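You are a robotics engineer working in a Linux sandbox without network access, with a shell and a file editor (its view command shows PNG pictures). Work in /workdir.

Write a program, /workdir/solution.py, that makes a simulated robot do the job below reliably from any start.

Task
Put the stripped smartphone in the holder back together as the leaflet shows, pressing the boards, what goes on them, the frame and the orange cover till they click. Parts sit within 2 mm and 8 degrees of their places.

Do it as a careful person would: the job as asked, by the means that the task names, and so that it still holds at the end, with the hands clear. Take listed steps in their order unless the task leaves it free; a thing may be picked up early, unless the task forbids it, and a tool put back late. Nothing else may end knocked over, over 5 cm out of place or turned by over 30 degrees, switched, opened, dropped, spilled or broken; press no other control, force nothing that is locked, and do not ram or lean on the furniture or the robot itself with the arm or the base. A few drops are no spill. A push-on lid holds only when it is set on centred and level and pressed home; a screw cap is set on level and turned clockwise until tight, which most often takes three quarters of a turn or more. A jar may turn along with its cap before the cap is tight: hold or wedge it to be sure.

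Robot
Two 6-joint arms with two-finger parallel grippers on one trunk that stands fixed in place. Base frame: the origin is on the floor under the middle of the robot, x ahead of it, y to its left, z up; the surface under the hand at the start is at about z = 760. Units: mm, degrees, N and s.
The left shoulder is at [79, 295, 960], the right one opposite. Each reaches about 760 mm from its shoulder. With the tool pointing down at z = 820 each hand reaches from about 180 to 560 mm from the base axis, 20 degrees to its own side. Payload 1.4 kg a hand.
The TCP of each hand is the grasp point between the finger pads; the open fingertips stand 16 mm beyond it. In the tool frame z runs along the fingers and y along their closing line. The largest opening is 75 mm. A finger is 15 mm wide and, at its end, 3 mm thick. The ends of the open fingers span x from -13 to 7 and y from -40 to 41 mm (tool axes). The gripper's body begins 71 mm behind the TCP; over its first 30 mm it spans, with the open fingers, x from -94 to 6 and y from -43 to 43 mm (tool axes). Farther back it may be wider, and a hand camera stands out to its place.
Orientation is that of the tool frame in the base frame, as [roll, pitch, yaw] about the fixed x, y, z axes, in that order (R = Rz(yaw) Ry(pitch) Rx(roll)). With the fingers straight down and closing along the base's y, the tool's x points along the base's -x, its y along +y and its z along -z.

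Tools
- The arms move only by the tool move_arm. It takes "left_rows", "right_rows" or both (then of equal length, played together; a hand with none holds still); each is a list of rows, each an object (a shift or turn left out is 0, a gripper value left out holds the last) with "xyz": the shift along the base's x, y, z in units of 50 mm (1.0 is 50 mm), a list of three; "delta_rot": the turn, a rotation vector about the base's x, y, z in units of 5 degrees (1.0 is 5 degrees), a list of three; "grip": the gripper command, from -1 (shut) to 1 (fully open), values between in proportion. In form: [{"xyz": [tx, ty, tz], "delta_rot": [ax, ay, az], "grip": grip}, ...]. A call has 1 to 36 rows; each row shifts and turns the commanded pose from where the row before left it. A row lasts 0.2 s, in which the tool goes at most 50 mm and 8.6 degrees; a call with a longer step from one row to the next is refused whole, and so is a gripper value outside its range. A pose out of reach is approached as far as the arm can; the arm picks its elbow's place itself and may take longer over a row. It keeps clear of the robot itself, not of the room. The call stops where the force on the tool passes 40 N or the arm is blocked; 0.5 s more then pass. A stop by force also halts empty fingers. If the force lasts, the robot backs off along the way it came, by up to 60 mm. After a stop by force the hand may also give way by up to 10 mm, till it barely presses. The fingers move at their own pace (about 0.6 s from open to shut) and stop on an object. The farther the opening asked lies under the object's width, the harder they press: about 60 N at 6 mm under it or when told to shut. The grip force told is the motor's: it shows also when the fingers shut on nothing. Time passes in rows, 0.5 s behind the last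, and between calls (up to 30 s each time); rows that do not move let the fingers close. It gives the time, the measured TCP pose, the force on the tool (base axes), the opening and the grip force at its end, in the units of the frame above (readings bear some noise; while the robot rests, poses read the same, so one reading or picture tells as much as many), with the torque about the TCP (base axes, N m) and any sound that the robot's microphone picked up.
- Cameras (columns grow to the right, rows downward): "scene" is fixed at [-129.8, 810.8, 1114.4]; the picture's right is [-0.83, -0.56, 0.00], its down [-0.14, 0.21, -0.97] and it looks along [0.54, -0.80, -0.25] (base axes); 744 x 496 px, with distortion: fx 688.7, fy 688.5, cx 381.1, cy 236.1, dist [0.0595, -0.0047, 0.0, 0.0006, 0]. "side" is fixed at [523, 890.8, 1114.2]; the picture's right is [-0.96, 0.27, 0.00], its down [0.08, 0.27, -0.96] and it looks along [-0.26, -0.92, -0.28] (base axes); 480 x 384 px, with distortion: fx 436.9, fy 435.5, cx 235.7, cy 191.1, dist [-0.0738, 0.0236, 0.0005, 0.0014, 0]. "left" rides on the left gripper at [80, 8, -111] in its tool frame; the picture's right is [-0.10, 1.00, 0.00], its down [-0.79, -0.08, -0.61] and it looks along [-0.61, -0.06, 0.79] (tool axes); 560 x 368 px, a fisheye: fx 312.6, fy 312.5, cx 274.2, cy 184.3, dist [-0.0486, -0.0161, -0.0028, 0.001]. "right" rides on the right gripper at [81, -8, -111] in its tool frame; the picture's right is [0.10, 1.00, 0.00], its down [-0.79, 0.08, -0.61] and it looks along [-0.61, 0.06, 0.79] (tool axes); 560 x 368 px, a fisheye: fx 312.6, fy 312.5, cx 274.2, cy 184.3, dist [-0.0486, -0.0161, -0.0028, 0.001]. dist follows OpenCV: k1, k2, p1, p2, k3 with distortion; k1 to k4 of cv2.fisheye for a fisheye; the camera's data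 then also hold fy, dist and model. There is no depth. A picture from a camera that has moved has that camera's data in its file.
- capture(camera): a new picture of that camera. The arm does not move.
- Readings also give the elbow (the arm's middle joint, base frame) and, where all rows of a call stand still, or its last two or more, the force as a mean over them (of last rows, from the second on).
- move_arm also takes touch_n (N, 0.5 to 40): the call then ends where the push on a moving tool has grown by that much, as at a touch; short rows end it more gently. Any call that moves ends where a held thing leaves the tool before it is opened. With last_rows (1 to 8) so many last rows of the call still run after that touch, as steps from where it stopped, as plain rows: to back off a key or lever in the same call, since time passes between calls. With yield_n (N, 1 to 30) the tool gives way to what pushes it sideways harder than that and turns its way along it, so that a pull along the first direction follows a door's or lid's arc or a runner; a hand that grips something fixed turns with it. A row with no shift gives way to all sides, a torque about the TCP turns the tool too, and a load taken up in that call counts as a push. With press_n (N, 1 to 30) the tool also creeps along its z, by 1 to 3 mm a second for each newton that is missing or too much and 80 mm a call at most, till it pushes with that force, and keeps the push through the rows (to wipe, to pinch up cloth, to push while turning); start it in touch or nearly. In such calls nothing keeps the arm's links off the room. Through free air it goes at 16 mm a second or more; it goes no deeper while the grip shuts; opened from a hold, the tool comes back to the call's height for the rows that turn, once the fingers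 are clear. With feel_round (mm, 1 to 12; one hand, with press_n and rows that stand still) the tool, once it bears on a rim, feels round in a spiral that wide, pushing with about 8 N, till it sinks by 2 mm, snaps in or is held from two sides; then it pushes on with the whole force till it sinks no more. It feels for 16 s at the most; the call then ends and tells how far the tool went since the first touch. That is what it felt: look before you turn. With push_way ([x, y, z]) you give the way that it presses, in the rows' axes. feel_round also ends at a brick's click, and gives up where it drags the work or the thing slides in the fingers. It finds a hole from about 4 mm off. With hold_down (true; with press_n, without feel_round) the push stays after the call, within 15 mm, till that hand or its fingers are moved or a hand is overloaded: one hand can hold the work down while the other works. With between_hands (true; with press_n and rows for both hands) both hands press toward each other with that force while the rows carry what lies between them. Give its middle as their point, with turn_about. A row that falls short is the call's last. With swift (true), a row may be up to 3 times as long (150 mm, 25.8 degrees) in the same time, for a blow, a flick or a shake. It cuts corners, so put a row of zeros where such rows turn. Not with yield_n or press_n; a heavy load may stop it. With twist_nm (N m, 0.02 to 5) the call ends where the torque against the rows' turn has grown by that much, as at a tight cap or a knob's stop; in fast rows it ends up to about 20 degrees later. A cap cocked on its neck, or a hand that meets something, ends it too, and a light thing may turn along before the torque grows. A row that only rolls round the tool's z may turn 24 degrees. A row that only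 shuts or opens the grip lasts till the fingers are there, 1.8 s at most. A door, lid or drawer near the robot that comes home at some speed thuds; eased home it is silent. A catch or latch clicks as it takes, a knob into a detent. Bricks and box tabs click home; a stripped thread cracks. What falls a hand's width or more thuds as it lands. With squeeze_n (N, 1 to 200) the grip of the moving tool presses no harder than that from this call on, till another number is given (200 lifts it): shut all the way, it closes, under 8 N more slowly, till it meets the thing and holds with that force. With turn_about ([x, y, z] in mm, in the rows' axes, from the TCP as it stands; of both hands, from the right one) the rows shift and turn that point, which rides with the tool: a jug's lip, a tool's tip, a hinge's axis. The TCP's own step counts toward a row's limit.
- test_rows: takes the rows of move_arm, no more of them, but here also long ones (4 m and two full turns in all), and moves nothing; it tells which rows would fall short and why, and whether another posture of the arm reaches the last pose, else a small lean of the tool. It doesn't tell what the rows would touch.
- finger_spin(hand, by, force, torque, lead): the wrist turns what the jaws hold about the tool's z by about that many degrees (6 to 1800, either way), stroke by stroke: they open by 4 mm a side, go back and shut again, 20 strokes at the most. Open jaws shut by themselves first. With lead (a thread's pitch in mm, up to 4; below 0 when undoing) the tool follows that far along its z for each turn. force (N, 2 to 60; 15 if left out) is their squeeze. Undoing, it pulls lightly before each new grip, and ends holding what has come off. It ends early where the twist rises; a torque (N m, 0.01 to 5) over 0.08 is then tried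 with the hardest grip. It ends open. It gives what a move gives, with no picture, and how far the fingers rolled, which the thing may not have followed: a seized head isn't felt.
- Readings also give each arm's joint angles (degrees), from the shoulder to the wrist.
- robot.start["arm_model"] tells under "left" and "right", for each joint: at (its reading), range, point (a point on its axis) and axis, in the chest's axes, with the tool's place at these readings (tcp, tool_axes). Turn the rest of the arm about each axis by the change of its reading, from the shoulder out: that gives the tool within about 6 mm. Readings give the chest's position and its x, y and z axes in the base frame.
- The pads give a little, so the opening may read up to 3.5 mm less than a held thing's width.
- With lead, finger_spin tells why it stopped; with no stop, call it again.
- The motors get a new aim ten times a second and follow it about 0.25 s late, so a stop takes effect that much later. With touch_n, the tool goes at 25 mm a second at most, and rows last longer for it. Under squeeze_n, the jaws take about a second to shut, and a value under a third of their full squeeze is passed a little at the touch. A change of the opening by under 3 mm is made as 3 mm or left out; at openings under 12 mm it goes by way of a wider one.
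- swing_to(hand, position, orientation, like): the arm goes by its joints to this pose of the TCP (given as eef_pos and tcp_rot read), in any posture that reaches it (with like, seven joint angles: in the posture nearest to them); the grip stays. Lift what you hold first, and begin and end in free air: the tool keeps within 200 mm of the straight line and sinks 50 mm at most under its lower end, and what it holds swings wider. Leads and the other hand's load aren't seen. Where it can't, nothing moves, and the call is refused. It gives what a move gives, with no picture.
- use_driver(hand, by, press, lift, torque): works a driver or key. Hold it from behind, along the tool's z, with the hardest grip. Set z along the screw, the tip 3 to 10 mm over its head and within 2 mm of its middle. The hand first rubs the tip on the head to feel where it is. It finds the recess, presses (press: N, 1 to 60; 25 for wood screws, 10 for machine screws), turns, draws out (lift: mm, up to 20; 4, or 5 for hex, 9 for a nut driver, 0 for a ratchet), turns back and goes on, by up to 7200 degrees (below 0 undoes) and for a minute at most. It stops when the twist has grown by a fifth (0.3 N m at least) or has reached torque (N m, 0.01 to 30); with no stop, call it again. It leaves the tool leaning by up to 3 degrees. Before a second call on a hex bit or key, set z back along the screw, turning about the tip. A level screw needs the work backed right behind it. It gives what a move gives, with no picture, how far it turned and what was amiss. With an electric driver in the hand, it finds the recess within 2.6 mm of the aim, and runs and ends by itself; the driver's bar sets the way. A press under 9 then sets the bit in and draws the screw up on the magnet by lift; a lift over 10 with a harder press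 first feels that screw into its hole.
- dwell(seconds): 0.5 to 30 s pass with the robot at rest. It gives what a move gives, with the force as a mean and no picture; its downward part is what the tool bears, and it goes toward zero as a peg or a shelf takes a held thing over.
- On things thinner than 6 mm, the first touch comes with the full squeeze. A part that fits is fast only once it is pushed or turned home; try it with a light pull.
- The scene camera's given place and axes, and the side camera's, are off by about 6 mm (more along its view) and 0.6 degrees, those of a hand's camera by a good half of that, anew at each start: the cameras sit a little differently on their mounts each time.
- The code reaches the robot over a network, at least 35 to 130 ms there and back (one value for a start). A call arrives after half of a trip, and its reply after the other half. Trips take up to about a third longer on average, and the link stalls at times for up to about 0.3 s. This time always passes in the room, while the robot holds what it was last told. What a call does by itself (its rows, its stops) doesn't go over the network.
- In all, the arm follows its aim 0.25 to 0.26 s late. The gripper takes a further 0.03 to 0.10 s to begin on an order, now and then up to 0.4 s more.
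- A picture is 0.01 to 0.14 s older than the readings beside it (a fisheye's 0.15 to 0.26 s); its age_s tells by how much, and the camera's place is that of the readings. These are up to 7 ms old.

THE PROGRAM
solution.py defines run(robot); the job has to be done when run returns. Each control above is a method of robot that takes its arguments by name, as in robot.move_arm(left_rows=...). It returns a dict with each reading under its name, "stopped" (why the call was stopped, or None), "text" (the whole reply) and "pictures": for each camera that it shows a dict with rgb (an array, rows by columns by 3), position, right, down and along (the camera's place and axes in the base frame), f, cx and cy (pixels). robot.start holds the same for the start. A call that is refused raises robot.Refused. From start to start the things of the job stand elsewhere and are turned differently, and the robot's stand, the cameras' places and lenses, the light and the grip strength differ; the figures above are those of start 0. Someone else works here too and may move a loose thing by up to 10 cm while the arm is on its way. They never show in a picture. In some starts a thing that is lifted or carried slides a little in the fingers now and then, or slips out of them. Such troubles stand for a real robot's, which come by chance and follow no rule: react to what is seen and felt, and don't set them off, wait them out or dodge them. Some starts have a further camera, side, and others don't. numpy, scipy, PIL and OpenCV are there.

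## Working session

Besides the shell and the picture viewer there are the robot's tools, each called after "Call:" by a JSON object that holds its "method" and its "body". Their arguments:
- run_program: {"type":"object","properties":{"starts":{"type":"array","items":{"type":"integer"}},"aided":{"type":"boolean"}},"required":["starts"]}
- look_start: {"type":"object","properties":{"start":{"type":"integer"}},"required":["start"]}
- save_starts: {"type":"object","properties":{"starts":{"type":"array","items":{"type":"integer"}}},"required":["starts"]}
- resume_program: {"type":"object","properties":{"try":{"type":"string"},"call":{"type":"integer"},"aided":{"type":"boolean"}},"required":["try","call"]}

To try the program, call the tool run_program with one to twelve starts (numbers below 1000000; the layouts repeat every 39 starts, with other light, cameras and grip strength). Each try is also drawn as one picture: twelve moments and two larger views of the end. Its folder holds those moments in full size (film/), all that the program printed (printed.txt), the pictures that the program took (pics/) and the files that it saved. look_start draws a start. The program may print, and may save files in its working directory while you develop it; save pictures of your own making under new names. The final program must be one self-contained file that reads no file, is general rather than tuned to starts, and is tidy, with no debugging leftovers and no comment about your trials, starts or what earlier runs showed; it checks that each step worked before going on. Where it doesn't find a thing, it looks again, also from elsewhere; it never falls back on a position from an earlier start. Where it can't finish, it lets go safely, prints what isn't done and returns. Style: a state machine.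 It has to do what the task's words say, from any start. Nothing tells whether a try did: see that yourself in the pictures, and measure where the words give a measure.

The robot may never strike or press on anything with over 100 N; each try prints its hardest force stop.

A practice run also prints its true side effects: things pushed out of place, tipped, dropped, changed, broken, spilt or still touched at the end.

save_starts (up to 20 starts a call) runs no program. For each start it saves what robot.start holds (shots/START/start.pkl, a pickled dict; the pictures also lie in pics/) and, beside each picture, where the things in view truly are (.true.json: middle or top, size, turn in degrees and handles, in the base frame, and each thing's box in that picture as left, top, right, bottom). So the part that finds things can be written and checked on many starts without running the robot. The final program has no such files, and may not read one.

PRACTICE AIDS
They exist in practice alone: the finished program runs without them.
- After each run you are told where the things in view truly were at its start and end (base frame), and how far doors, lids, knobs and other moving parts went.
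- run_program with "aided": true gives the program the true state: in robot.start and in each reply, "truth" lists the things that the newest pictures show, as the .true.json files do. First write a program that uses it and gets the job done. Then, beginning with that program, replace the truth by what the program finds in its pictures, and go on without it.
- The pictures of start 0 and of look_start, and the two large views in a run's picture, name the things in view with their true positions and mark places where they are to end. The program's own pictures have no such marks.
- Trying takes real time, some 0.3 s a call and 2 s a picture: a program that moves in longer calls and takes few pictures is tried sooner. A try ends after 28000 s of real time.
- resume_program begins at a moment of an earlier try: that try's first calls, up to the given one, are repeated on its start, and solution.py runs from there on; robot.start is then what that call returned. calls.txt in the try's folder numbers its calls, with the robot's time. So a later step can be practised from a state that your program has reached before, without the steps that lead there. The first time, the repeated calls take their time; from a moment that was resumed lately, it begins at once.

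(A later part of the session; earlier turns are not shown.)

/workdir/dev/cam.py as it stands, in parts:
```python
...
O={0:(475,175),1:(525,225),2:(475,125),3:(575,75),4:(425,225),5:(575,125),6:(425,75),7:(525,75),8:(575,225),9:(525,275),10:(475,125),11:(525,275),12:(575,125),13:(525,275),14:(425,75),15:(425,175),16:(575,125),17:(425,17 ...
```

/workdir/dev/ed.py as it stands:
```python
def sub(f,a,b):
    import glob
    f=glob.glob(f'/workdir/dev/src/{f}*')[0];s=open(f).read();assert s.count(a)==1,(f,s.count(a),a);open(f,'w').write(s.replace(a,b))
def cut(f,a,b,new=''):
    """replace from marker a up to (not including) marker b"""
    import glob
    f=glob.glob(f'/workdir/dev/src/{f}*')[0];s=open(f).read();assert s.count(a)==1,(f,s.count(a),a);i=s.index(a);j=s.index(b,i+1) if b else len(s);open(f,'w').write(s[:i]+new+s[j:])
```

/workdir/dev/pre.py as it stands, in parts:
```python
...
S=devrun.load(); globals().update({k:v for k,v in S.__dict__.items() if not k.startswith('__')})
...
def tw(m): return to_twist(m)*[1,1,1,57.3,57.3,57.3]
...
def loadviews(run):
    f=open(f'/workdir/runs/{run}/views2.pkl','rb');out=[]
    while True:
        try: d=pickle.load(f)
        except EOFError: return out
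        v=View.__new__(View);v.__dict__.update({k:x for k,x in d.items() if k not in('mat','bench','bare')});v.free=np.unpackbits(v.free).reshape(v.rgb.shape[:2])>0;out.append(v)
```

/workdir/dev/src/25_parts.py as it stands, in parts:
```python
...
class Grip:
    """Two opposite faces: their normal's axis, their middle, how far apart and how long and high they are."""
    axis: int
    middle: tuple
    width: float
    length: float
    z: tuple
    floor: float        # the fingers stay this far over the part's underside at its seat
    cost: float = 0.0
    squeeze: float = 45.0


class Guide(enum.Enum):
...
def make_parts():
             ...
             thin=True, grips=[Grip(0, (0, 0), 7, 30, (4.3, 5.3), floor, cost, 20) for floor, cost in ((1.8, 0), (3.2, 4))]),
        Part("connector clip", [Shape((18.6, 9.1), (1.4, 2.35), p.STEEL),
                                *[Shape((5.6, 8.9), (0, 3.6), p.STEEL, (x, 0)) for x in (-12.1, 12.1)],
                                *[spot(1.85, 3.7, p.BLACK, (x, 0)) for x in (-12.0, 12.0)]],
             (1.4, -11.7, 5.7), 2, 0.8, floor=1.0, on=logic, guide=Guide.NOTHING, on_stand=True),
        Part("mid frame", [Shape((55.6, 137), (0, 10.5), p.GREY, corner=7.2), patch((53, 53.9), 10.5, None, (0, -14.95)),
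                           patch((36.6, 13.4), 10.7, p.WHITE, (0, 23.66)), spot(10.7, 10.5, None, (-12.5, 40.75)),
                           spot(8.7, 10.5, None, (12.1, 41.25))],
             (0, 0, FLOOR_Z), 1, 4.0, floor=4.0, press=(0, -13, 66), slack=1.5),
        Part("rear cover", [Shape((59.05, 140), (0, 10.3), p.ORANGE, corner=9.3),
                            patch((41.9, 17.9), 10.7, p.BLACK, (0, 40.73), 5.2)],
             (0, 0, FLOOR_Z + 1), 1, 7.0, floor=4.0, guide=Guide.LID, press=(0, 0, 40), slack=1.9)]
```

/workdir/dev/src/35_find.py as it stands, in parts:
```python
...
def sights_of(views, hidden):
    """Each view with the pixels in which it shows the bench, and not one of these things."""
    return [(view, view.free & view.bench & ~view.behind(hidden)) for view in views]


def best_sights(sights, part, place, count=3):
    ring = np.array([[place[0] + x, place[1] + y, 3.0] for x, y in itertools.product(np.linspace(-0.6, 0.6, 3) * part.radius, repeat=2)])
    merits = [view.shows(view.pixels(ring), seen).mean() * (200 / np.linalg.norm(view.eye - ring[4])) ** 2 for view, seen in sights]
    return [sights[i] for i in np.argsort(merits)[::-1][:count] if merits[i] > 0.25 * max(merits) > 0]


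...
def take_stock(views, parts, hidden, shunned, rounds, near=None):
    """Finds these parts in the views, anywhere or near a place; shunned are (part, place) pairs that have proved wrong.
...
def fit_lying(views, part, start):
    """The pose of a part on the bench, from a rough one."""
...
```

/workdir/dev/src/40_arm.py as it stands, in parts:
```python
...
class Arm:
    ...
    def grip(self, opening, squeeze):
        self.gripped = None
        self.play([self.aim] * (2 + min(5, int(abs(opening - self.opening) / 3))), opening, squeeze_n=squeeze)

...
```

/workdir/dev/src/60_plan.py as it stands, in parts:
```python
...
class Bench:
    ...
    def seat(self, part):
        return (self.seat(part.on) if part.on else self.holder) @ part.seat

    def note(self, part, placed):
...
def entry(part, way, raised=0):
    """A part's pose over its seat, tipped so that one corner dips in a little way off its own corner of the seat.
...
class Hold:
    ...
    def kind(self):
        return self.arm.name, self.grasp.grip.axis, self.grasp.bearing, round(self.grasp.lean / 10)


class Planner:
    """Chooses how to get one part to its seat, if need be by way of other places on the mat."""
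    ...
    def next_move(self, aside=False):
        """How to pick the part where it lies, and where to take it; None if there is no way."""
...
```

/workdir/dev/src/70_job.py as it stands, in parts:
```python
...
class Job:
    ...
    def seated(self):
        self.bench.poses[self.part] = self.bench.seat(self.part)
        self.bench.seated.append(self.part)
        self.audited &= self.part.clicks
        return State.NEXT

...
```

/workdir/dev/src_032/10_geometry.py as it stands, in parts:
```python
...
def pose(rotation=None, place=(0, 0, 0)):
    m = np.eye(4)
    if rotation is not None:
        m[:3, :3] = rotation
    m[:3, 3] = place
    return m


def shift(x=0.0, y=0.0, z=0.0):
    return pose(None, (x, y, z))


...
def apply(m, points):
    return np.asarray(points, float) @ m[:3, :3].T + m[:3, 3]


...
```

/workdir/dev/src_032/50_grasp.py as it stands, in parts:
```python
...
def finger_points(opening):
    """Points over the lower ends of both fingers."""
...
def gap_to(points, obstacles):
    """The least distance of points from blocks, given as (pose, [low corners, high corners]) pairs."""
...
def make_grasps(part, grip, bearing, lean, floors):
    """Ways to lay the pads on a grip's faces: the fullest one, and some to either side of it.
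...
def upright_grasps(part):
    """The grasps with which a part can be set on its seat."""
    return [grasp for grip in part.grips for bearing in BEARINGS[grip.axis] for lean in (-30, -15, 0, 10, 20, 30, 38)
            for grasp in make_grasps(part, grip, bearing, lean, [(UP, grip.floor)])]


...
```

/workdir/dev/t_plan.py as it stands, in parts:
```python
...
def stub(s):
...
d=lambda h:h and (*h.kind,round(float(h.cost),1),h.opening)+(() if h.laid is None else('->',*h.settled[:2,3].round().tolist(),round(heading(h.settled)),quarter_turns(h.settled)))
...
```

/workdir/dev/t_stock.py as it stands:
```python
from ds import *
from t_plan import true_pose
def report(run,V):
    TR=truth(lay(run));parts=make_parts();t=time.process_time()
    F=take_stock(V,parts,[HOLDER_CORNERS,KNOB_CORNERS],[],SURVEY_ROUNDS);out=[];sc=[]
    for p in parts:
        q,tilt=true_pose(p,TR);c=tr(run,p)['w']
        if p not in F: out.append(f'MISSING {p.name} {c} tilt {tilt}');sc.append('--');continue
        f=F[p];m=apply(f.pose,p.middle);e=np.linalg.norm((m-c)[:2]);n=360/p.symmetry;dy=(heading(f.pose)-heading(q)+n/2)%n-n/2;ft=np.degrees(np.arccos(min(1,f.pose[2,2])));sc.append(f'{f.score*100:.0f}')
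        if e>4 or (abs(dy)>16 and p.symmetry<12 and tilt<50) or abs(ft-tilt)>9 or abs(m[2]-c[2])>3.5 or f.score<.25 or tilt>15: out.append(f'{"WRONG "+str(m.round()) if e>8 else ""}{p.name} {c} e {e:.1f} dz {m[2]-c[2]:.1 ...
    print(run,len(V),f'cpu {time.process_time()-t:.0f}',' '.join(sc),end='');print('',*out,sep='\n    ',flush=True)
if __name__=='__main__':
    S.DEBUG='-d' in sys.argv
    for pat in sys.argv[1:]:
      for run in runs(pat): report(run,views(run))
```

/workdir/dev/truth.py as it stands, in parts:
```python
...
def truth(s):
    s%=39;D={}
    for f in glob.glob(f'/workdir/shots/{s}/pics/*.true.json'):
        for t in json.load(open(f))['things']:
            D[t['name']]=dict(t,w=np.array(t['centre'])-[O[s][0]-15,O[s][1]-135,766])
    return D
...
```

```bash
cd /workdir/dev; cat > t_ear.py <<'EOF'
from t_plan import *
for s in map(int,sys.argv[1:]):
    arms,b=stub(s);print('start',s,O[s])
    for p in b.parts[:6]:
        if p.name.split()[0] in ('selfie','earpiece','charging','logic'):
            pl=Planner(b,arms,p);loose=[(b.seat(o),o.blocks) for o in b.seated if not o.clicks]
            g=lambda h:[round(float(gap_to(apply(shift(z=-1)@b.seat(p)@entry(p,w,h.raised)@h.grasp.hand,finger_points(h.grasp.grip.width)),loose)),1) for w in h.ways]
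            print(f'  {p.name[:8]:8}',len(pl.holds),*[(h.arm.name[0],*h.kind[1:],round(float(h.cost),1),g(h)) for h in pl.holds[:3]])
        b.poses[p]=b.seat(p);b.seated.append(p)
EOF
python t_ear.py 4 2 1 3 30; sed -n 25,50p t_plan.py
```

```text
start 4 (425, 225)
  selfie c 100 ('l', 0, 90, 0, -4.4, [22.4, 22.4, 20.9, 20.9]) ('l', 0, 90, 0, -4.4, [22.4, 22.4, 20.9, 20.9]) ('l', 0, -90, 0, -4.4, [22.4, 22.3, 20.9, 20.9])
  earpiece 83 ('l', 1, 0, 0, -4.9, [4.2, 3.9, 2.9, 2.7]) ('l', 1, 0, 0, -4.0, [5.1, 4.8]) ('l', 1, 0, 1, -2.9, [4.3, 4.0, 2.1, 1.9])
  charging 102 ('l', 1, 0, 0, -5.3, [5.6, 2.8, 2.6, 5.4]) ('l', 1, 0, 0, -5.1, [7.0, 4.5, 4.3, 6.8]) ('l', 1, 0, 0, -4.8, [3.9, 3.7])
  logic bo 128 ('l', 0, 90, 0, -6.6, [11.0, 13.7, 11.6, 8.6]) ('l', 0, -90, 0, -6.6, [16.9, 18.1, 13.8, 12.2]) ('l', 0, 90, 0, -6.3, [12.7, 15.1, 12.9, 10.1])
start 2 (475, 125)
  selfie c 96 ('l', 0, -90, 0, -4.4, [20.9, 20.9, 22.4]) ('l', 0, -90, 0, -4.4, [20.9, 20.9, 22.4]) ('l', 1, 0, 0, -4.3, [18.7, 18.5, 15.5])
  earpiece 67 ('l', 1, 0, 0, -3.7, [2.9, 2.7, 4.2]) ('l', 1, 0, 0, -3.1, [5.1, 4.8]) ('l', 1, 0, 1, -2.4, [4.3, 2.1, 1.9, 4.0])
  charging 91 ('r', 1, 0, 0, -5.0, [2.6, 2.8, 5.4, 5.6]) ('r', 1, 0, 0, -4.9, [4.3, 4.5, 6.8, 7.0]) ('r', 0, -90, 0, -4.1, [6.7, 6.6, 2.4, 2.3])
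  logic bo 109 ('l', 0, -90, 1, -4.9, [18.5, 14.6, 17.1, 12.9]) ('l', 0, -90, 0, -4.5, [18.1, 13.8, 16.9]) ('l', 0, -90, 0, -4.4, [16.2, 12.0, 15.0])
start 1 (525, 225)
  selfie c 77 ('l', 0, 90, 0, -4.4, [22.4, 20.9, 20.9, 22.4]) ('l', 0, 90, 0, -4.4, [22.4, 20.9, 20.9, 22.4]) ('l', 0, -90, 0, -4.4, [20.9, 20.9, 22.4])
  earpiece 66 ('l', 1, 0, 0, -3.2, [2.9, 2.7]) ('l', 1, 0, 0, -2.7, [5.1, 4.8]) ('l', 1, 0, 1, -2.4, [4.3, 2.1, 4.0, 1.9])
  charging 56 ('l', 0, 90, -2, -2.7, [6.5, 2.5, 6.5, 2.2]) ('l', 1, 0, 2, -2.5, [3.0, 2.7, 4.9, 4.8]) ('l', 0, 90, -2, -2.2, [6.5, 6.5, 2.3, 2.2])
  logic bo 87 ('l', 0, 90, 0, -6.6, [11.0, 13.7, 11.6, 8.6]) ('l', 0, 90, 0, -6.3, [12.7, 15.1, 12.9, 10.1]) ('l', 0, -90, 0, -6.1, [18.1, 13.8, 16.9])
start 3 (575, 75)
  selfie c 45 ('r', 0, -90, -3, -2.2, [20.6, 20.0]) ('l', 0, 90, -3, -2.2, [20.3, 20.7, 22.0]) ('r', 0, -90, -3, -1.2, [20.7, 20.2])
  earpiece 23 ('l', 1, 0, 4, -0.7, [6.7, 5.6, 5.4]) ('r', 1, 0, 4, -0.7, [6.5, 5.6, 5.4]) ('l', 1, 0, 3, 0.3, [4.1, 3.8, 5.0])
  charging 41 ('r', 1, 0, 2, -2.5, [2.7, 3.0, 4.8, 4.9]) ('r', 1, 0, 3, -2.1, [6.0, 5.8, 4.3, 4.0]) ('r', 0, -90, -2, -2.0, [2.5, 2.3, 6.6, 6.9])
  logic bo 40 ('r', 0, -90, -3, -3.7, [11.2, 13.9, 8.3, 12.0]) ('r', 0, -90, -3, -3.2, [9.9, 12.3, 6.6, 10.0]) ('r', 0, -90, -3, -2.8, [12.5, 15.6, 10.0, 13.9])
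start 30 (625, 225)
  selfie c 14 ('l', 1, 0, 3, -1.1, [20.2, 20.2, 21.5]) ('l', 1, 0, 2, -0.8, [19.3, 19.2]) ('l', 1, 0, 4, -0.7, [22.5, 22.5, 21.2, 21.1])
  earpiece 7 ('l', 1, 0, 3, -0.8, [4.1, 3.8, 5.0]) ('l', 1, 0, 4, -0.7, [6.7, 5.6, 5.4, 6.5]) ('l', 1, 0, 3, 0.0, [5.6, 5.4, 5.6])
  charging 5 ('l', 1, 0, 4, -0.8, [5.5, 5.2, 7.2]) ('l', 1, 0, 4, 0.0, [6.7, 6.4, 8.9]) ('l', 1, 0, 4, 0.0, [4.2, 4.0, 5.8])
  logic bo 16 ('l', 1, 0, 3, 1.1, [17.9, 17.2, 12.9, 13.6]) ('l', 1, 0, 4, 1.5, [18.0, 17.2, 12.8, 13.7]) ('l', 1, 0, 4, 1.5, [13.6, 9.6, 13.2, 9.1])
        t=time.time();pl=Planner(b,arms,p);out=[]
        for k in range(5):
            h=pl.next_move();out.append(d(h))
            if not h or h.laid is None: break
            b.note(p,h.settled)
        if len(out)>1 or not h or h.cost>3: print(f'  {p.name:18}',len(pl.holds),*out,round(time.time()-t,1))
        b.poses[p]=b.seat(p)
    print('  time',round(time.time()-T))
```

```bash
cd /workdir/dev; (python t_plan.py 13 14 15 16 17 18 19 20 21 22 23 24 25 > /tmp/p1.txt 2>&1 &); timeout 560 python t_plan.py 31 30 33 36 26 27 28 29 32 34 35 37 38 > /tmp/p2.txt 2>&1; cat /tmp/p1.txt /tmp/p2.txt | grep -B30 None | grep "start\|None" | cut -c1-250; grep -c start /tmp/p?.txt
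```

```text
start 31 (625, 175)
  mid frame          10 None 2.1
start 30 (625, 225)
start 33 (625, 225)
start 36 (625, 125)
start 26 (475, 225)
start 27 (475, 125)
  link strip         86 None 1.4
start 28 (425, 225)
start 29 (525, 175)
start 32 (425, 75)
  link strip         98 None 1.9
/tmp/p1.txt:0
/tmp/p2.txt:13
```

```bash
cd /workdir/dev; cat /tmp/p2.txt | cut -c1-260; cat t_why.py; python - <<'EOF'
from truth import truth
for s,n in((31,'frame'),(27,'strip'),(32,'strip')):
    T=truth(s);t=[t for k,t in T.items() if k.endswith(n)][0];print(s,t['w'],t['yaw'],t['tilt'])
    import numpy as np
    print('   near',[(k,np.round(u['w'][:2]).tolist(),round(u['yaw'])) for k,u in T.items() if u is not t and np.linalg.norm(np.array(u['w'][:2])-t['w'][:2])<110])
EOF
```

```text
start 31 (625, 175)
  selfie camera      9 ('right', 1, 0, 2, -4.9, np.float64(19.1), '->', -170.0, -40.0, 0, 0) ('left', 1, 0, 3, -1.1, np.float64(19.1)) 1.9
  vibration motor    2 ('right', 1, 0, 4, 3.8, np.float64(19.85)) 0.2
  link strip         8 ('left', 0, 90, -3, 5.1, 17) 0.5
  mid frame          10 None 2.1
  rear cover         14 ('right', 0, -90, 4, -1.5, np.float64(69.05), '->', -90.0, -180.0, 60, 0) ('left', 0, -90, 4, 2.2, np.float64(69.05)) 2.2
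  time 11
start 30 (625, 225)
  charging board     5 ('right', 1, 0, 4, -0.2, 17, '->', -150.0, -100.0, 0, 0) ('left', 1, 0, 4, -0.8, 17) 0.8
  wide camera        10 ('right', 0, 90, 4, -4.4, np.float64(20.0), '->', -170.0, -100.0, -90, 0) ('left', 1, 0, 3, -1.9, np.float64(20.0)) 1.3
  battery            5 ('right', 0, 90, 3, -3.4, np.float64(58.0), '->', -150.0, -100.0, -90, 0) ('left', 1, 0, 4, -1.5, np.float64(62.0)) 1.4
  link strip         34 ('left', 0, 90, -1, -0.8, 17, '->', -150.0, -100.0, 120, 0) ('left', 0, 90, -3, 2.5, 17) 3.3
  time 12
start 33 (625, 225)
  headphone module   10 ('left', 0, -90, 0, -7.7, np.float64(17.9), '->', -170.0, -80.0, 150, 0) ('left', 1, 0, 3, -1.6, np.float64(22.9)) 1.4
  selfie camera      14 ('right', 0, 90, 4, -0.5, np.float64(19.1), '->', -170.0, -80.0, -90, 0) ('left', 1, 0, 3, -1.1, np.float64(19.1)) 1.3
  vibration motor    5 ('right', 0, 90, 0, -4.0, np.float64(19.85), '->', -170.0, -80.0, 60, 0) ('left', 1, 0, 4, 0.6, np.float64(19.85)) 4.2
  charging board     5 ('right', 1, 0, 4, -0.2, 17, '->', -150.0, -100.0, 0, 0) ('left', 1, 0, 4, -0.8, 17) 0.8
  battery            5 ('right', 0, 90, 0, -7.8, np.float64(58.0), '->', -130.0, -220.0, -30, 0) ('left', 1, 0, 4, -1.5, np.float64(62.0)) 1.6
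  link strip         34 ('right', 0, 90, 0, 5.9, 11, '->', -150.0, -100.0, 60, 0) ('left', 0, -90, 4, 4.9, 17) 3.1
  rear cover         24 ('right', 0, -90, 4, -4.8, np.float64(69.05), '->', -90.0, -180.0, 60, 0) ('left', 0, -90, 4, 0.1, np.float64(69.05)) 2.3
  time 19
start 36 (625, 125)
  headphone module   5 ('right', 1, 0, 4, -3.3, np.float64(22.9), '->', -170.0, 60.0, 0, 0) ('left', 1, 0, 4, -0.7, np.float64(22.9)) 0.9
  earpiece           5 ('right', 0, -90, 0, -5.1, np.float64(23.95), '->', -170.0, 60.0, -120, 0) ('left', 1, 0, 4, -0.6, np.float64(16.95)) 1.6
  sim reader         3 ('left', 1, 0, 4, 3.2, np.float64(25.1)) 0.2
  main camera        7 ('left', 0, 90, 4, -1.6, np.float64(21.9), '->', -170.0, 40.0, -90, 0) ('left', 1, 0, 4, -2.1, np.float64(21.9)) 1.2
  battery            3 ('right', 0, 90, 0, -7.0, np.float64(58.0), '->', -130.0, -240.0, -90, 0) ('right', 1, 0, 4, -0.7, np.float64(62.0)) 1.5
  link strip         8 ('right', 0, -90, -3, 5.2, 17) 0.4
  mid frame          10 ('left', 0, -90, 0, -4.0, np.float64(65.6), '->', -110.0, 240.0, 150, 0) ('left', 0, 90, -3, 3.2, np.float64(65.6)) 2.3
  time 11
start 26 (475, 225)
  earpiece           75 ('right', 1, 0, 0, -11.8, np.float64(16.95), '->', -150.0, -80.0, 0, 0) ('left', 1, 0, 0, -4.9, np.float64(16.95)) 3.4
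  main camera        96 ('left', 1, 0, 9, 11.4, np.float64(21.9), '->', -148.0, -77.0, -120, 1) ('left', 1, 0, 6, -8.1, np.float64(21.9), '->', -150.0, -80.0, -90, 0) ('left', 1, 0, 0, -6.4, np.float64(21.9)) 7.2
  time 35
start 27 (475, 125)
  link strip         86 None 1.4
  time 29
start 28 (425, 225)
  time 34
start 29 (525, 175)
  earpiece           58 ('right', 0, -90, 3, -5.7, np.float64(23.95), '->', -150.0, -40.0, 90, 0) ('left', 0, 90, 0, -3.2, np.float64(23.95)) 2.4
  wide camera        67 ('left', 1, 180, -9, 16.5, np.float64(14.0), '->', -107.0, -39.0, -87, 1) ('left', 1, 180, -5, -4.0, np.float64(20.0), '->', -170.0, -40.0, 60, 0) ('left', 0, 90, 0, -3.8, np.float64(20.0)) 8.1
  time 29
start 32 (425, 75)
  headphone module   100 ('left', 0, 90, -2, -11.0, np.float64(17.9), '->', -130.0, 60.0, -90, 0) ('right', 0, 90, 0, -5.7, np.float64(17.9)) 3.3
  link strip         98 None 1.9
  time 39
start 34 (525, 175)
  time 23
start 35 (475, 225)
  link strip         90 ('left', 0, -90, -5, -6.8, 17, '->', -150.0, -100.0, -30, 0) ('left', 0, 90, 0, -4.1, 17) 4.9
  rear cover         49 ('right', 0, -90, 0, -14.3, np.float64(69.05), '->', -150.0, -100.0, 180, 0) ('left', 0, 90, 0, -7.2, np.float64(69.05)) 4.4
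  time 40
start 37 (575, 225)
  headphone module   34 ('right', 0, -90, 3, -5.8, np.float64(17.9), '->', -170.0, -80.0, 120, 0) ('left', 0, 90, -2, -2.8, np.float64(17.9)) 1.9
  mid frame          21 ('left', 0, 90, 2, -12.0, np.float64(65.6), '->', -110.0, 220.0, 0, 0) ('left', 0, 90, -3, -5.9, np.float64(65.6)) 2.8
  rear cover         19 ('right', 0, -90, 0, -11.9, np.float64(69.05), '->', -90.0, -180.0, 0, 0) ('left', 0, -90, 4, -4.8, np.float64(69.05)) 2.6
  time 25
start 38 (525, 125)
  earpiece           56 ('right', 1, 0, -14, 19.4, np.float64(16.95), '->', -171.0, -18.0, 145, 1) ('right', 1, 0, -5, -3.6, np.float64(16.95), '->', -170.0, -20.0, 120, 0) ('left', 0, 90, 0, -2.5, np.float64(23.95)) 8.0
  time 29
from t_plan import *
for a in sys.argv[1:]:
    s,n=a.split(':');s=int(s);arms,b=stub(s);p=[p for p in b.parts if p.name.startswith(n)][0];pl=Planner(b,arms,p);P0=b.poses[p]
    t=[t for k,t in truth(s).items() if k.endswith(p.name)][0];print(s,p.name,t);print(P0[:3,2].round(2))
    things=b.obstacles(p,P0[:3,3])
    out=[]
    for k in range(4):
        h=pl.next_move();out.append(d(h))
        if not h or h.laid is None: break
        b.note(p,h.settled)
    print(*out)
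    if h: continue
    b.note(p,P0)
    for h,left in pl.moves(P0):
        hand=P0@h.grasp.hand;w=h.grasp.grip.width
        q=h.arm.joints_for(hand)
        if q is None: continue
        print(h.kind,round(h.grasp.lean),left,'cost %.1f'%h.cost,'clear %.0f'%h.arm.clearance(hand,w+10),'strain %.1f'%strain(q),'hover',h.arm.reach(shift(z=HOVER)@hand,w+10,q) is not None,'gap',[round(float(gap_to(apply(hand,finger_points(w+k)),things)),1) for k in (10,4)],'tool z',hand[:3,2].round(2))
31 [ 23. 298.   5.] -72.0 0
   near [('wide camera', [-76.0, 314.0], -31)]
27 [-178.  -20.    0.] -56.0 8
   near [('vibration motor', [-125.0, 64.0], -19), ('sim reader', [-150.0, 15.0], -90), ('connector clip', [-97.0, -75.0], -90)]
32 [-192. -103.    0.] -126.0 5
   near [('headphone module', [-205.0, -49.0], -156), ('connector clip', [-97.0, -75.0], -90)]
```

```bash
cd /workdir/dev; python t_why.py 27:link 2>&1 | cut -c1-200 | head -24; python t_why.py 31:mid 2>&1 | cut -c1-200 | head -30; cat /tmp/p1.txt | grep "start\|None" | cut -c1-200
```

```text
27 link strip {'name': 'link strip', 'centre': [282.0, -30.0, 766.0], 'size': [73.0, 7.0, 5.0], 'yaw': -56.0, 'tilt': 8, 'foot_top_z': [760.0, 772.0], 'box': [175, 48, 222, 91], 'w': array([-178.,  -2
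[-0.77  0.    0.64]
None
31 mid frame {'name': 'mid frame', 'centre': [633.0, 338.0, 771.0], 'size': [137.0, 56.0, 11.0], 'yaw': -72.0, 'tilt': 0, 'foot_top_z': [766.0, 777.0], 'box': [350, 241, 372, 268], 'w': array([ 23., 2
[0. 0. 1.]
None
```

```bash
cd /workdir/dev; python - <<'EOF'
from ed import *
sub('25','''    squeeze: float = 45.0
''','''    squeeze: float = 45.0
    seats: bool = True      # or it only serves to lay the part down elsewhere
''')
sub('25','''             (0, 0, FLOOR_Z), 1, 4.0, floor=4.0, press=(0, -13, 66), slack=1.5),''',
'''             (0, 0, FLOOR_Z), 1, 4.0, press=(0, -13, 66), slack=1.5,
             grips=[Grip(0, (0, 0), 55.6, 137, (0, 10.5), 4.0), Grip(1, (0, 40.25), 56.5, 20, (9, 10.5), 4.0, 6, seats=False)]),''')
sub('50','''    return [grasp for grip in part.grips for bearing in BEARINGS[grip.axis] for lean in (-30, -15, 0, 10, 20, 30, 38)
            for grasp in make_grasps(part, grip, bearing, lean, [(UP, grip.floor)])]''',
'''    return [grasp for grip in part.grips if grip.seats for bearing in BEARINGS[grip.axis]
            for lean in (-30, -15, 0, 10, 20, 30, 38) for grasp in make_grasps(part, grip, bearing, lean, [(UP, grip.floor)])]''')
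EOF
python t_why.py 31:mid 2>&1 | cut -c1-250 | head -30; cat /tmp/p1.txt | grep "start\|None" | cut -c1-200; grep -l "examined link" ../runs/*/log.txt | while read f; do echo $f $(grep -m2 "examined link" $f); done | sed 's/  */ /g' | tail -22
```

```text
31 mid frame {'name': 'mid frame', 'centre': [633.0, 338.0, 771.0], 'size': [137.0, 56.0, 11.0], 'yaw': -72.0, 'tilt': 0, 'foot_top_z': [766.0, 777.0], 'box': [350, 241, 372, 268], 'w': array([ 23., 298.,   5.])}
[0. 0. 1.]
('left', 1, 0, 3, 3.3, 66.5, '->', -70.0, 220.0, 30, 0) ('left', 0, 90, -3, 0.9, 65.6)
start 13 (525, 275)
  link strip         80 None 1.3
start 14 (425, 75)
start 15 (425, 175)
start 16 (575, 125)
start 17 (425, 175)
start 18 (575, 125)
start 19 (575, 175)
start 20 (525, 175)
start 21 (525, 125)
start 22 (575, 125)
start 23 (475, 125)
start 24 (475, 225)
start 25 (525, 125)
../runs/029_start167/log.txt examined link strip 0.25 -6.0 [109.76 284.24 -6. 0. 0. 166. ] examined link strip 0.25 -6.0 [109.48 287.74 -6. 0. 0. 165.33]
../runs/029_start169/log.txt examined link strip 0.90 0.0 [-155.16 -61.76 0. 0. 0. 142. ] examined link strip 0.99 0.0 [-155.3 -62.28 0. 0. 0. 141.33]
../runs/029_start186/log.txt examined link strip 0.48 0.0 [-162.92 -325.18 0. 0. 0. 36. ] examined link strip 0.46 0.0 [-163.48 -327.6 0. 0. 0. 35.33]
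../runs/032_start198/log.txt examined link strip 0.68 0.0 [-47.72 184. 0. 0. 0. 96.68]
../runs/032_start203/log.txt examined link strip 0.46 None [-191.89 -45.16 -0.88 -3.08 -23.88 14.47] examined link strip 0.33 -6.0 [109.06 288.94 -6. 0. 0. -8.68]
```

```bash
cd /workdir/runs; for d in *_start*; do s=${d##*start}; m=$((s%39)); if [ $m = 27 -o $m = 32 -o $m = 13 -o $m = 30 ]; then echo $d $m $(ls $d | tr '\n' ' ' | cut -c1-80) $(grep -m1 "found link" $d/log.txt 2>/dev/null); fi; done | sed 's/  */ /g'; cat ../dev/t_st2.py; grep -n "^MAT\|TABLE_Z =" ../dev/src/20*
```

```text
010_start32 32 calls.txt film.png log.txt printed.txt solution.py views.pkl
011_start32 32 calls.txt film.png guard.pkl log.txt printed.txt solution.py views.pkl
012_start27 27 calls.txt film.png log.txt printed.txt solution.py views.pkl
012_start32 32 calls.txt film.png log.txt printed.txt solution.py views.pkl
013_start32 32 calls.txt film.png log.txt printed.txt solution.py
014_start32 32 calls.txt film.png log.txt printed.txt solution.py x.pkl
015_start32 32 calls.txt film.png log.txt printed.txt solution.py x.pkl
016_start32 32 calls.txt film.png log.txt printed.txt solution.py
017_start32 32 calls.txt film.png log.txt printed.txt solution.py x.pkl
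018_start32 32 calls.txt film.png log.txt printed.txt solution.py views.pkl
019_start32 32 calls.txt film.png log.txt printed.txt solution.py
020_start32 32 calls.txt film.png log.txt printed.txt solution.py views.pkl
021_start30 30 calls.txt film.png log.txt printed.txt solution.py views.pkl
021_start32 32 calls.txt film.png log.txt printed.txt solution.py views.pkl
024_start13 13 calls.txt film.png log.txt printed.txt solution.py views2.pkl
024_start27 27 calls.txt film.png log.txt printed.txt solution.py views2.pkl
025_start27 27 calls.txt film film.png log.txt pics printed.txt rec.pkl solution.py views2.pkl
027_start130 13 calls.txt film film.png log.txt pics printed.txt rec.pkl solution.py views2.pkl found link strip 0.54 0.0 [-154.98 -7.68 0. 0. 0. 144.68]
028_start30 30 pics
029_start169 13 calls.txt film film.png log.txt pics printed.txt rec.pkl solution.py views2.pkl found link strip 0.64 0.0 [-153.86 -6. 0. 0. 0. 144.68]
029_start186 30 calls.txt film film.png log.txt pics printed.txt rec.pkl solution.py views2.pkl found link strip 0.65 0.0 [-164.28 219.02 0. 0. 0. 115.35]
from t_stock import *
for run in sys.argv[1:]:
    V=loadviews(run);V=[v for v in V if v.tag[1] is None][:12]
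    for v in V:
        for k in ('shades','ceiling'): v.__dict__.pop(k,None)
    report(run,V)
43:MAT = (-190.2, 79.9, -330.8, 330.8)
50:MAT_HEIGHT = 760 - TABLE_Z       # over the floor, roughly
57:MAT_AREA, HOLDER_AREA = (np.eye(4), MAT), (shift(z=FLOOR_Z), (-34, 34, -76, 76))
```

```bash
cd /workdir/dev; cat > t_strip.py <<'EOF'
from t_plan import *
for run in sys.argv[1:]:
    s=int(run.split('start')[1])%39;V=loadviews(run)[:12]
    for v in V:
        for k in ('shades','ceiling'): v.__dict__.pop(k,None)
    arms,b=stub(s);p=[p for p in b.parts if 'strip' in p.name][0];t=[t for k,t in truth(s).items() if k.endswith(p.name)][0]
    print(run,t['w'],t['yaw']+90,t['tilt'],t['foot_top_z']);S.DEBUG=2
    f=take_stock(V,[p],[HOLDER_CORNERS],[],SURVEY_ROUNDS)[p];S.DEBUG=0;print(f.score,f.level,tw(f.pose))
    vs=[v for v,_ in best_sights(sights_of(V,[]),p,f.pose[:3,3])];P1=fit_lying(vs,p,f.pose);print('fit',tw(P1),P1[:3,2],apply(P1,p.corners)[:,2])
    b.note(p,P1);print(d(Planner(b,arms,p).next_move()))
EOF
python t_strip.py 025_start27 024_start27 024_start13 032_start203 029_start186 2>&1 | cut -c1-160
```

```text
025_start27 [-178.  -20.    0.] 34.0 8 [760.0, 772.0]
      link strip [-178.  -20.] [0. 0. 1.] 0.0 0.73
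inf link strip [-178.  -20.] 0.73 0.0 [0. 0. 1.]
      link strip [ 98. 292.] [0. 0. 1.] -6.0 0.27
      link strip [ 98. 292.] [0. 0. 1.] None 0.14
      link strip [ 94. 266.] [0. 0. 1.] -6.0 0.25
      link strip [ 94. 266.] [0. 0. 1.] None 0.1
0.7278339101780228 0.0 [-177.72  -21.26    0.      0.      0.     34.66]
fit [-177.53  -20.06   -2.59   -3.41   -6.18   34.18] [-0.12  0.02  0.99] [ 0.22  5.73 -6.02 -0.51  0.83  6.34 -5.41  0.1 ]
('left', 0, -90, -1, -4.6, 17, '->', -150.0, -40.0, 90, 0)
024_start27 [-178.  -20.    0.] 34.0 8 [760.0, 772.0]
      link strip [-178.  -20.] [0. 0. 1.] 0.0 0.73
inf link strip [-178.  -20.] 0.73 0.0 [0. 0. 1.]
      link strip [ 98. 292.] [0. 0. 1.] -6.0 0.27
      link strip [ 98. 292.] [0. 0. 1.] None 0.16
      link strip [ 94. 266.] [0. 0. 1.] -6.0 0.24
      link strip [ 94. 266.] [0. 0. 1.] None 0.08
0.7276363423714004 0.0 [-177.72  -21.26    0.      0.      0.     34.66]
fit [-177.47  -19.84   -2.58   -3.15   -6.57   34.23] [-0.12  0.02  0.99] [ 0.13  5.64 -5.95 -0.45  0.79  6.3  -5.29  0.21]
('left', 0, -90, 0, -4.5, 17, '->', -150.0, -40.0, 90, 0)
024_start13 [-155.   -7.    4.] -35.0 32 [766.0, 774.0]
      link strip [ 98. 292.] [0. 0. 1.] -6.0 0.29
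      link strip [ 98. 292.] [0. 0. 1.] None 0.17
      link strip [-154.   -6.] [0. 0. 1.] 0.0 0.56
      link strip [ 94. 266.] [0. 0. 1.] -6.0 0.3
      link strip [ 94. 266.] [0. 0. 1.] None 0.07
      link strip [ 98. 292.] [0. 0. 1.] -6.0 0.29
      link strip [ 98. 292.] [0. 0. 1.] None 0.16
      link strip [-154.   -6.] [0. 0. 1.] 0.0 0.56
inf link strip [-154.   -6.] 0.56 0.0 [0. 0. 1.]
      link strip [ 94. 266.] [0. 0. 1.] -6.0 0.21
      link strip [ 94. 266.] [0. 0. 1.] None 0.08
0.5561293680040821 0.0 [-153.44   -6.42    0.      0.      0.    144.68]
fit [-155.06   -5.4     0.88   28.49   -9.48  142.92] [ 0.31 -0.23  0.92] [-0.25  4.87 -0.77  4.35  2.53  7.65  2.01  7.13]
('left', 0, -90, 0, -5.0, 11, '->', -90.0, -140.0, 120, 0)
032_start203 [-193.  -45.    0.] 193.0 5 [760.0, 772.0]
      link strip [ 98. 294.] [0. 0. 1.] -6.0 0.4
      link strip [ 98. 294.] [0. 0. 1.] None 0.26
      link strip [-194.  -44.] [0. 0. 1.] 0.0 0.53
      link strip [-194.  -44.] [0. 0. 1.] -6.0 0.82
      link strip [-194.  -44.] [0. 0. 1.] None 0.75
inf link strip [-194.  -44.] 0.82 -6.0 [0. 0. 1.]
      link strip [ 94. 268.] [0. 0. 1.] -6.0 0.33
      link strip [ 94. 268.] [0. 0. 1.] None 0.23
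0.8160239552835459 -6.0 [-193.3   -43.16   -6.      0.      0.     14.01]
fit [-192.97  -45.71   -2.43   -4.01   -3.57   13.35] [-0.07  0.06  1.  ] [ 0.12  5.65 -5.37  0.15  0.5   6.03 -4.99  0.54]
('left', 0, 90, -2, 1.2, 17)
029_start186 [-164.  219.    0.] -65.0 5 [761.0, 772.0]
      link strip [-162. -252.] [0. 0. 1.] 0.0 0.3
      link strip [-108. -302.] [0. 0. 1.] 0.0 0.66
inf link strip [-108. -302.] 0.66 0.0 [0. 0. 1.]
      link strip [-142. -270.] [0. 0. 1.] 0.0 0.38
0.6646045715177687 0.0 [-105.62 -301.86    0.      0.      0.     53.33]
fit [-104.13 -302.48    0.     -0.     -0.     54.14] [-0.  0.  1.] [ 0.    5.55 -0.    5.55  0.    5.55 -0.    5.55]
None
```

```bash
cd /workdir/dev; ./pl '032*' rear 1500 | grep -v "start197"; ./pl '032*' mid 700
```

```text
032_start196  hold (right, 0, 90, 4) shut -1.35 out 3.45 4.0 L [-0.11 -0.64 5.56] yaw 0.1 cornered [-1. -1.] [0.77 0.51 0.75] yaw 0.1 level [0.84 0.03 1.69 -0.05 -0.3 0.1] P True O 11-0
032_start198  hold (right, 0, -90, 3) shut -1.25 out 4.05 4.0 =LAY_DOWN O 10-0 hold (right, 0, -90, -2) shut -1.05 out 5.37 4.0 L [-0.98 0.01 6.09] yaw -0.1 cornered [-1. -1.] [0.39 0.67 -0.22] yaw 0.0 level [0.54 0.48 1.38 0.19 -0.19 0.06] P False P True O 11-0
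032_start199  hold (left, 0, 90, -3) shut -1.05 out 7.6 4.0 L [1. 0.03 5.31] yaw 0.2 cornered [1. 1.] [1.14 0.07 1.91] yaw 0.2 level [-0.47 -0.57 1.7 -0.83 0.1 0.24] P True O 12-1
032_start200  hold (right, 0, -90, -3) shut -1.05 out 5.71 4.0 L [0.71 1.31 4.84] yaw 0.2 L [1.32 1.7 4.07] yaw 0.2 L [-1.31 -0.2 5.56] yaw 0.1 cornered [-1. -1.] [1.09 -0.04 0.18] yaw 0.5 level [0.1 -0.17 1.2 -0.04 0.14 0.06] P False P True O 12-1
032_start201  hold (right, 0, -90, 0) shut -1.05 out 6.42 4.0 L [-0.16 0.03 7.08] yaw -0.1 cornered [1. 1.] [1.47 0.64 1.52] yaw 0.6 level [-0.21 -0.87 1.4 0.25 -0.35 0.03] P False P False L [0.31 1. 5.18] yaw 0.2 cornered [1. -1.] [0.32 0.15 2.21] yaw 0.5 level [-0.31 -0.17 0.76 -0.16 -0.43 -0.08] P False P False O 10-0 S 0.44 [-0.07 -0.11 2.05 0.23 -0.25 0.24] =PRESS P True
032_start202  hold (right, 0, -90, 0) hold (right, 0, -90, 2) missed -59.05 17.7 None =EXAMINE hold (right, 0, -90, 0) hold (right, 0, -90, 3) shut -1.35 out 4.14 4.0 =LAY_DOWN O 10-0 hold (right, 0, -90, 0) shut -1.05 out 6.87 4.0 L [-1.02 7.28 8.57] yaw -0.0 L [-0.82 4.92 8.42] yaw 0.0 L [-0.34 1.91 8.14] yaw 0.0 L [0.57 -1.51 5.42] yaw -0.4 L [-1.15 5.31 7.3] yaw -0.1 L [1.06 -1.7 6.12] yaw -0.1 L [0.87 0.09 6.24] yaw -0.0 cornered [1. 1.] [1.05 -7.23 6.96] yaw 0.0 L [-0.54 5.22 8.84] yaw 0.1 L [-27.63 5.35 2.17] yaw -0.3 L [-27.3 6.48 1.39] yaw -0.1 L [0.94 -5.16 4.57] yaw -0.1 L [-0.85 -5.56 4.64] yaw -0.0 L [-0.9 0.9 5.55] yaw 0.0 =LAY_DOWN O 10-0 hold (right, 0, 90, 1) shut -1.35 out 5.03 4.0 L [1.72 -7.23 7.47] yaw 0.1 L [2.35 1.59 12.32] yaw 0.2 L [-1.97 0.81 6.04] yaw 0.1 cornered [-1. -1.] [-0.19 -3.05 6.16] yaw 0.6 L [0.46 -0.68 8.44] yaw 0.1 cornered [-1. 1.] [2.69 2.92 7.52] yaw -0.6 L [0.93 -0.48 7.74] yaw -0.1 cornered [-1. -1.] [1.11 9.12 8.5] yaw 0.6 L [1.31 -10.26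 7.33] yaw -0.1 L [2.51 -11.1 7.04] yaw -0.1 L [-1.57 1.09 7.81] yaw -0.2 L [-0.2 0.21 6.28] yaw 0.0 =LAY_DOWN O 10-0 hold (right, 0, -90, -2) shut -1.05 out 4.0 4.0 L [4. -6.66 6.26] yaw -1.2 L [-0.54 0.26 8.68] yaw -0.2 cornered [1. 1.] [1.16 3.94 4.68] yaw 0.1 L [-0.06 -2. 4.17] yaw -1.2 L [-2.01 1. 9.97] yaw 0.9 cornered [-1. 1.] [0.53 4.29 4.99] yaw -1.1 L [-28.93 15.13 3.05] yaw 0.5 L [-28.77 15.66 1.15] yaw 0.5 L [0.82 -2.2 7.76] yaw 0.7 cornered [-1. -1.] [-1.01 -3.25 2.13] yaw -0.1 L [4.6 
032_start203  hold (right, 0, 90, 0) shut -1.05 out 6.53 4.0 =LAY_DOWN O 10-1 hold (left, 0, -90, 3) shut -1.35 out 4.62 4.0 L [0.12 -0.63 6.06] yaw 0.0 cornered [-1. 1.] [1.06 0.02 0.7] yaw -0.2 level [0.88 0.02 1.64 -0.17 -0.24 -0.11] P False P True O 11-1
032_start204  hold (right, 0, 90, 0) shut -1.05 out 4.68 4.0 =LAY_DOWN O 10-0 hold (left, 0, 90, 0) shut -1.05 out 4.88 4.0 L [-1.06 -0.89 5.91] yaw 0.0 cornered [-1. 1.] [0.92 0.19 1.3] yaw -0.2 level [0.6 -0.1 1.44 -0.15 -0.06 -0.16] P False P True O 11-0
032_start205  hold (right, 0, 90, 1) shut -1.25 out 5.83 4.0 L [-0.17 -0.06 6.1] yaw -0.0 cornered [-1. -1.] [1.01 0.37 1.23] yaw 0.5 level [0.27 0.54 1.54 -0.42 -0.3 0.04] P True O 10-0
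032_start206  hold (right, 0, 90, 0) shut -1.15 out 6.3 4.0 =LAY_DOWN O 10-0 hold (left, 0, 90, 0) shut -1.15 out 6.66 4.0 L [-0.91 -0.35 5.08] yaw 0.2 cornered [1. 1.] [0.75 0.15 0.97] yaw 0.3 level [-0.45 -0.51 1.54 -0.5 -0.2 0.17] P True O 11-0
032_start207  =EXAMINE hold (right, 0, 90, -1) shut -1.15 out 5.89 4.0 =LAY_DOWN O 9-0 hold (right, 0, -90, -3) shut -1.15 out 4.97 4.0 L [0.69 -0.01 6.28] yaw 0.0 cornered [-1. 1.] [0.79 2.74 -0.15] yaw -0.2 L [-0.32 0.12 4.99] yaw -0.0 cornered [-1. -1.] [0.84 0.24 0.54] yaw 0.6 level [-0.04 -0.17 0.91 0.51 0.13 0.02] P False P True O 10-0
032_start196  hold (left, 0, 90, 0) shut -1.0 out 5.85 4.0 L [0.4 -0.98 1.65] yaw 0.0 cornered [1. 1.] [2.01 -0.21 0.93] yaw 0.1 level [0.71 0.18 1.39 -0.38 0.81 -0.27] P True O 10-0
032_start198  hold (left, 0, 90, 0) shut -0.8 out 5.22 4.0 =LAY_DOWN O 9-0 hold (right, 0, 90, 4) shut -1.0 out 4.32 4.0 L [1.34 -0.44 3.31] yaw -0.1 cornered [-1. -1.] [3.05 0.74 2.13] yaw -0.1 L [-0.95 1.91 0.33] yaw 0.1 L [1.94 -0.01 5.01] yaw 0.1 cornered [-1. 1.] [1.47 0.24 -1.04] yaw 0.7 level [-0.24 -2.39 1.01 -0.36 -0.98 0.14] P True O 10-0
032_start199  hold (left, 0, -90, 0) shut -0.9 out 6.24 4.0 L [0.8 0.37 -0.3] yaw -0.0 cornered [1. 1.] [0.7 -0.52 -0.75] yaw -0.4 level [0.45 -0.78 0.56 -0.37 0.52 0.35] P True O 11-1
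032_start200  hold (left, 0, 90, 0) shut -1.0 out 6.76 4.0 =LAY_DOWN O 10-1 hold (left, 0, 90, -3) shut -0.9 out 4.77 4.0 L [0.5 0.18 4.24] yaw -0.0 cornered [-1. 1.] [2.02 1.46 0.17] yaw -0.0 level [-2.53 2.49 5.08 0.02 -0.4 -0.03] L [-1. -1.47 0.61] yaw -0.1 L [-0.12 -1.47 1.34] yaw -0.1 L [-0.95 -0.1 1.36] yaw -0.3 L [1.42 -1.49 1.02] yaw -0.1 L [-0.68 0.84 -0.16] yaw 0.0 cornered [1. 1.] [0.95 -0.86 -1.97] yaw -0.4 level [0.54 -0.41 0.42 -1.25 0.44 -0.11] P True O 11-1
032_start201  hold (left, 0, -90, 1) shut -1.0 out 5.65 4.0 L [-1.39 0.78 0.32] yaw -0.1 L [-1.4 0.75 0.19] yaw -0.1 L [1.21 -1.46 4.74] yaw -0.2 L [0.32 -0.87 1.35] yaw -0.1 cornered [-1. -1.] [2.17 -1.94 -0.52] yaw -0.2 L [1.18 0.9 -0.3] yaw -0.0 L [-0.24 -0.46 -0.27] yaw 0.1 cornered [1. 1.] [0.3 0.37 -0.75] yaw 0.0 level [0.29 0.16 1.14 -0.77 0.72 0.33] P True O 10-0
032_start202  =EXAMINE hold (left, 0, 90, 2) shut -1.1 out 5.47 4.0 =LAY_DOWN O 9-0 hold (right, 0, -90, 0) shut -1.1 out 6.37 4.0 L [-0.75 0.36 -0.3] yaw -0.1 cornered [-1. 1.] [0.56 -0.38 -0.49] yaw 0.2 level [-0.39 -0.47 0.62 -0.04 -0.79 -0.47] P False P True O 10-0
032_start203  hold (left, 0, -90, -2) hold (left, 0, -90, -1) shut -0.7 out 5.94 4.0 =LAY_DOWN O 9-1 hold (left, 0, 90, -2) shut -0.7 out 5.22 4.0 L [-1.51 -0.13 -0.3] yaw 0.2 L [-1.84 0.12 0.09] yaw 0.1 L [1.51 -1.58 4.65] yaw -0.1 cornered [-1. 1.] [3.36 -1.24 4.25] yaw -0.3 L [-1.55 -2.05 0.12] yaw -0.3 L [0.05 -1.46 1.05] yaw -0.2 L [-1.23 -1.39 0.61] yaw -0.2 L [-0.31 -1.44 3.81] yaw -0.0 cornered [1. 1.] [1.98 -1.02 -1.61] yaw 0.2 level [2.2 -0.86 1.38 -1.7 0.44 0.13] L [0.35 -1.66 1.8] yaw -0.2 L [-1.5 -2.45 0.77] yaw -0.1 L [1.09 0.29 3.72] yaw 0.0 =LAY_DOWN O 9-1 hold (left, 0, 90, -3) shut -0.7 out 7.37 4.0 L [-0.54 -1.19 1.59] yaw -0.0 cornered [-1. 1.] [0.65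 0.49 -0.3] yaw 0.3 le
032_start204  hold (left, 0, -90, 2) missed -55.6 28.2 None =EXAMINE hold (left, 0, -90, 3) shut -1.1 out 3.33 4.0 L [-0.04 -0.23 0.62] yaw 0.0 cornered [1. 1.] [1.21 -0.25 -0.72] yaw -0.3 level [0.83 -0.07 0.96 -0.94 0.2 -0.12] P True O 10-0
032_start205  hold (left, 0, 90, 0) shut -1.0 out 6.22 4.0 =LAY_DOWN O 8-0 hold (left, 0, -90, 2) shut -1.0 out 4.46 4.0 L [-1.64 1.53 0.39] yaw 0.2 L [0.78 -0.16 5.6] yaw 0.2 cornered [-1. 1.] [3.15 0.27 4.26] yaw 0.4 L [-0.21 -0.34 0.28] yaw -0.1 cornered [-1. -1.] [1.43 0.6 -0.44] yaw -0.5 level [-0.85 -0.6 1.21 0.66 -0.9 0.07] P True O 9-0
032_start206  hold (left, 0, 90, 0) shut -0.8 out 5.55 4.0 L [1.82 -0.21 0.51] yaw -0.0 L [-0.47 0.48 -0.2] yaw 0.0 cornered [1. 1.] [0.65 1.12 -0.61] yaw 0.0 level [0.73 0.92 0.14 -0.91 0.34 0.07] P False P True O 10-0
032_start207  hold (left, 0, 90, -3) shut -0.9 out 6.09 4.0 L [-2.06 -0.24 -0.3] yaw -0.2 L [-1.26 0.63 -0.3] yaw -0.2 L [3. -1.15 4.87] yaw -0.1 L [-1.89 0.33 -0.02] yaw -0.3 L [1.3 -1.15 3.96] yaw -0.1 L [-1.44 -1.08 -0.04] yaw -0.5 L [0.64 1.01 1.16] yaw 0.0 L [1.87 0.76 0.24] yaw 0.1 L [0.65 0.75 -0.3] yaw 0.0 cornered [1. 1.] [1.16 -1.25 -1.91] yaw -0.6 level [0.1 0.19 0.78 -1.27 0.88 0.21] L [-0.12 -0.44 -0.13] yaw -0.0 cornered [-1. 1.] [0.98 -0.41 -1.22] yaw 0.3 level [0.15 -0.94 0.63 -0.99 -0.17 0.09] P True O 9-0
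```

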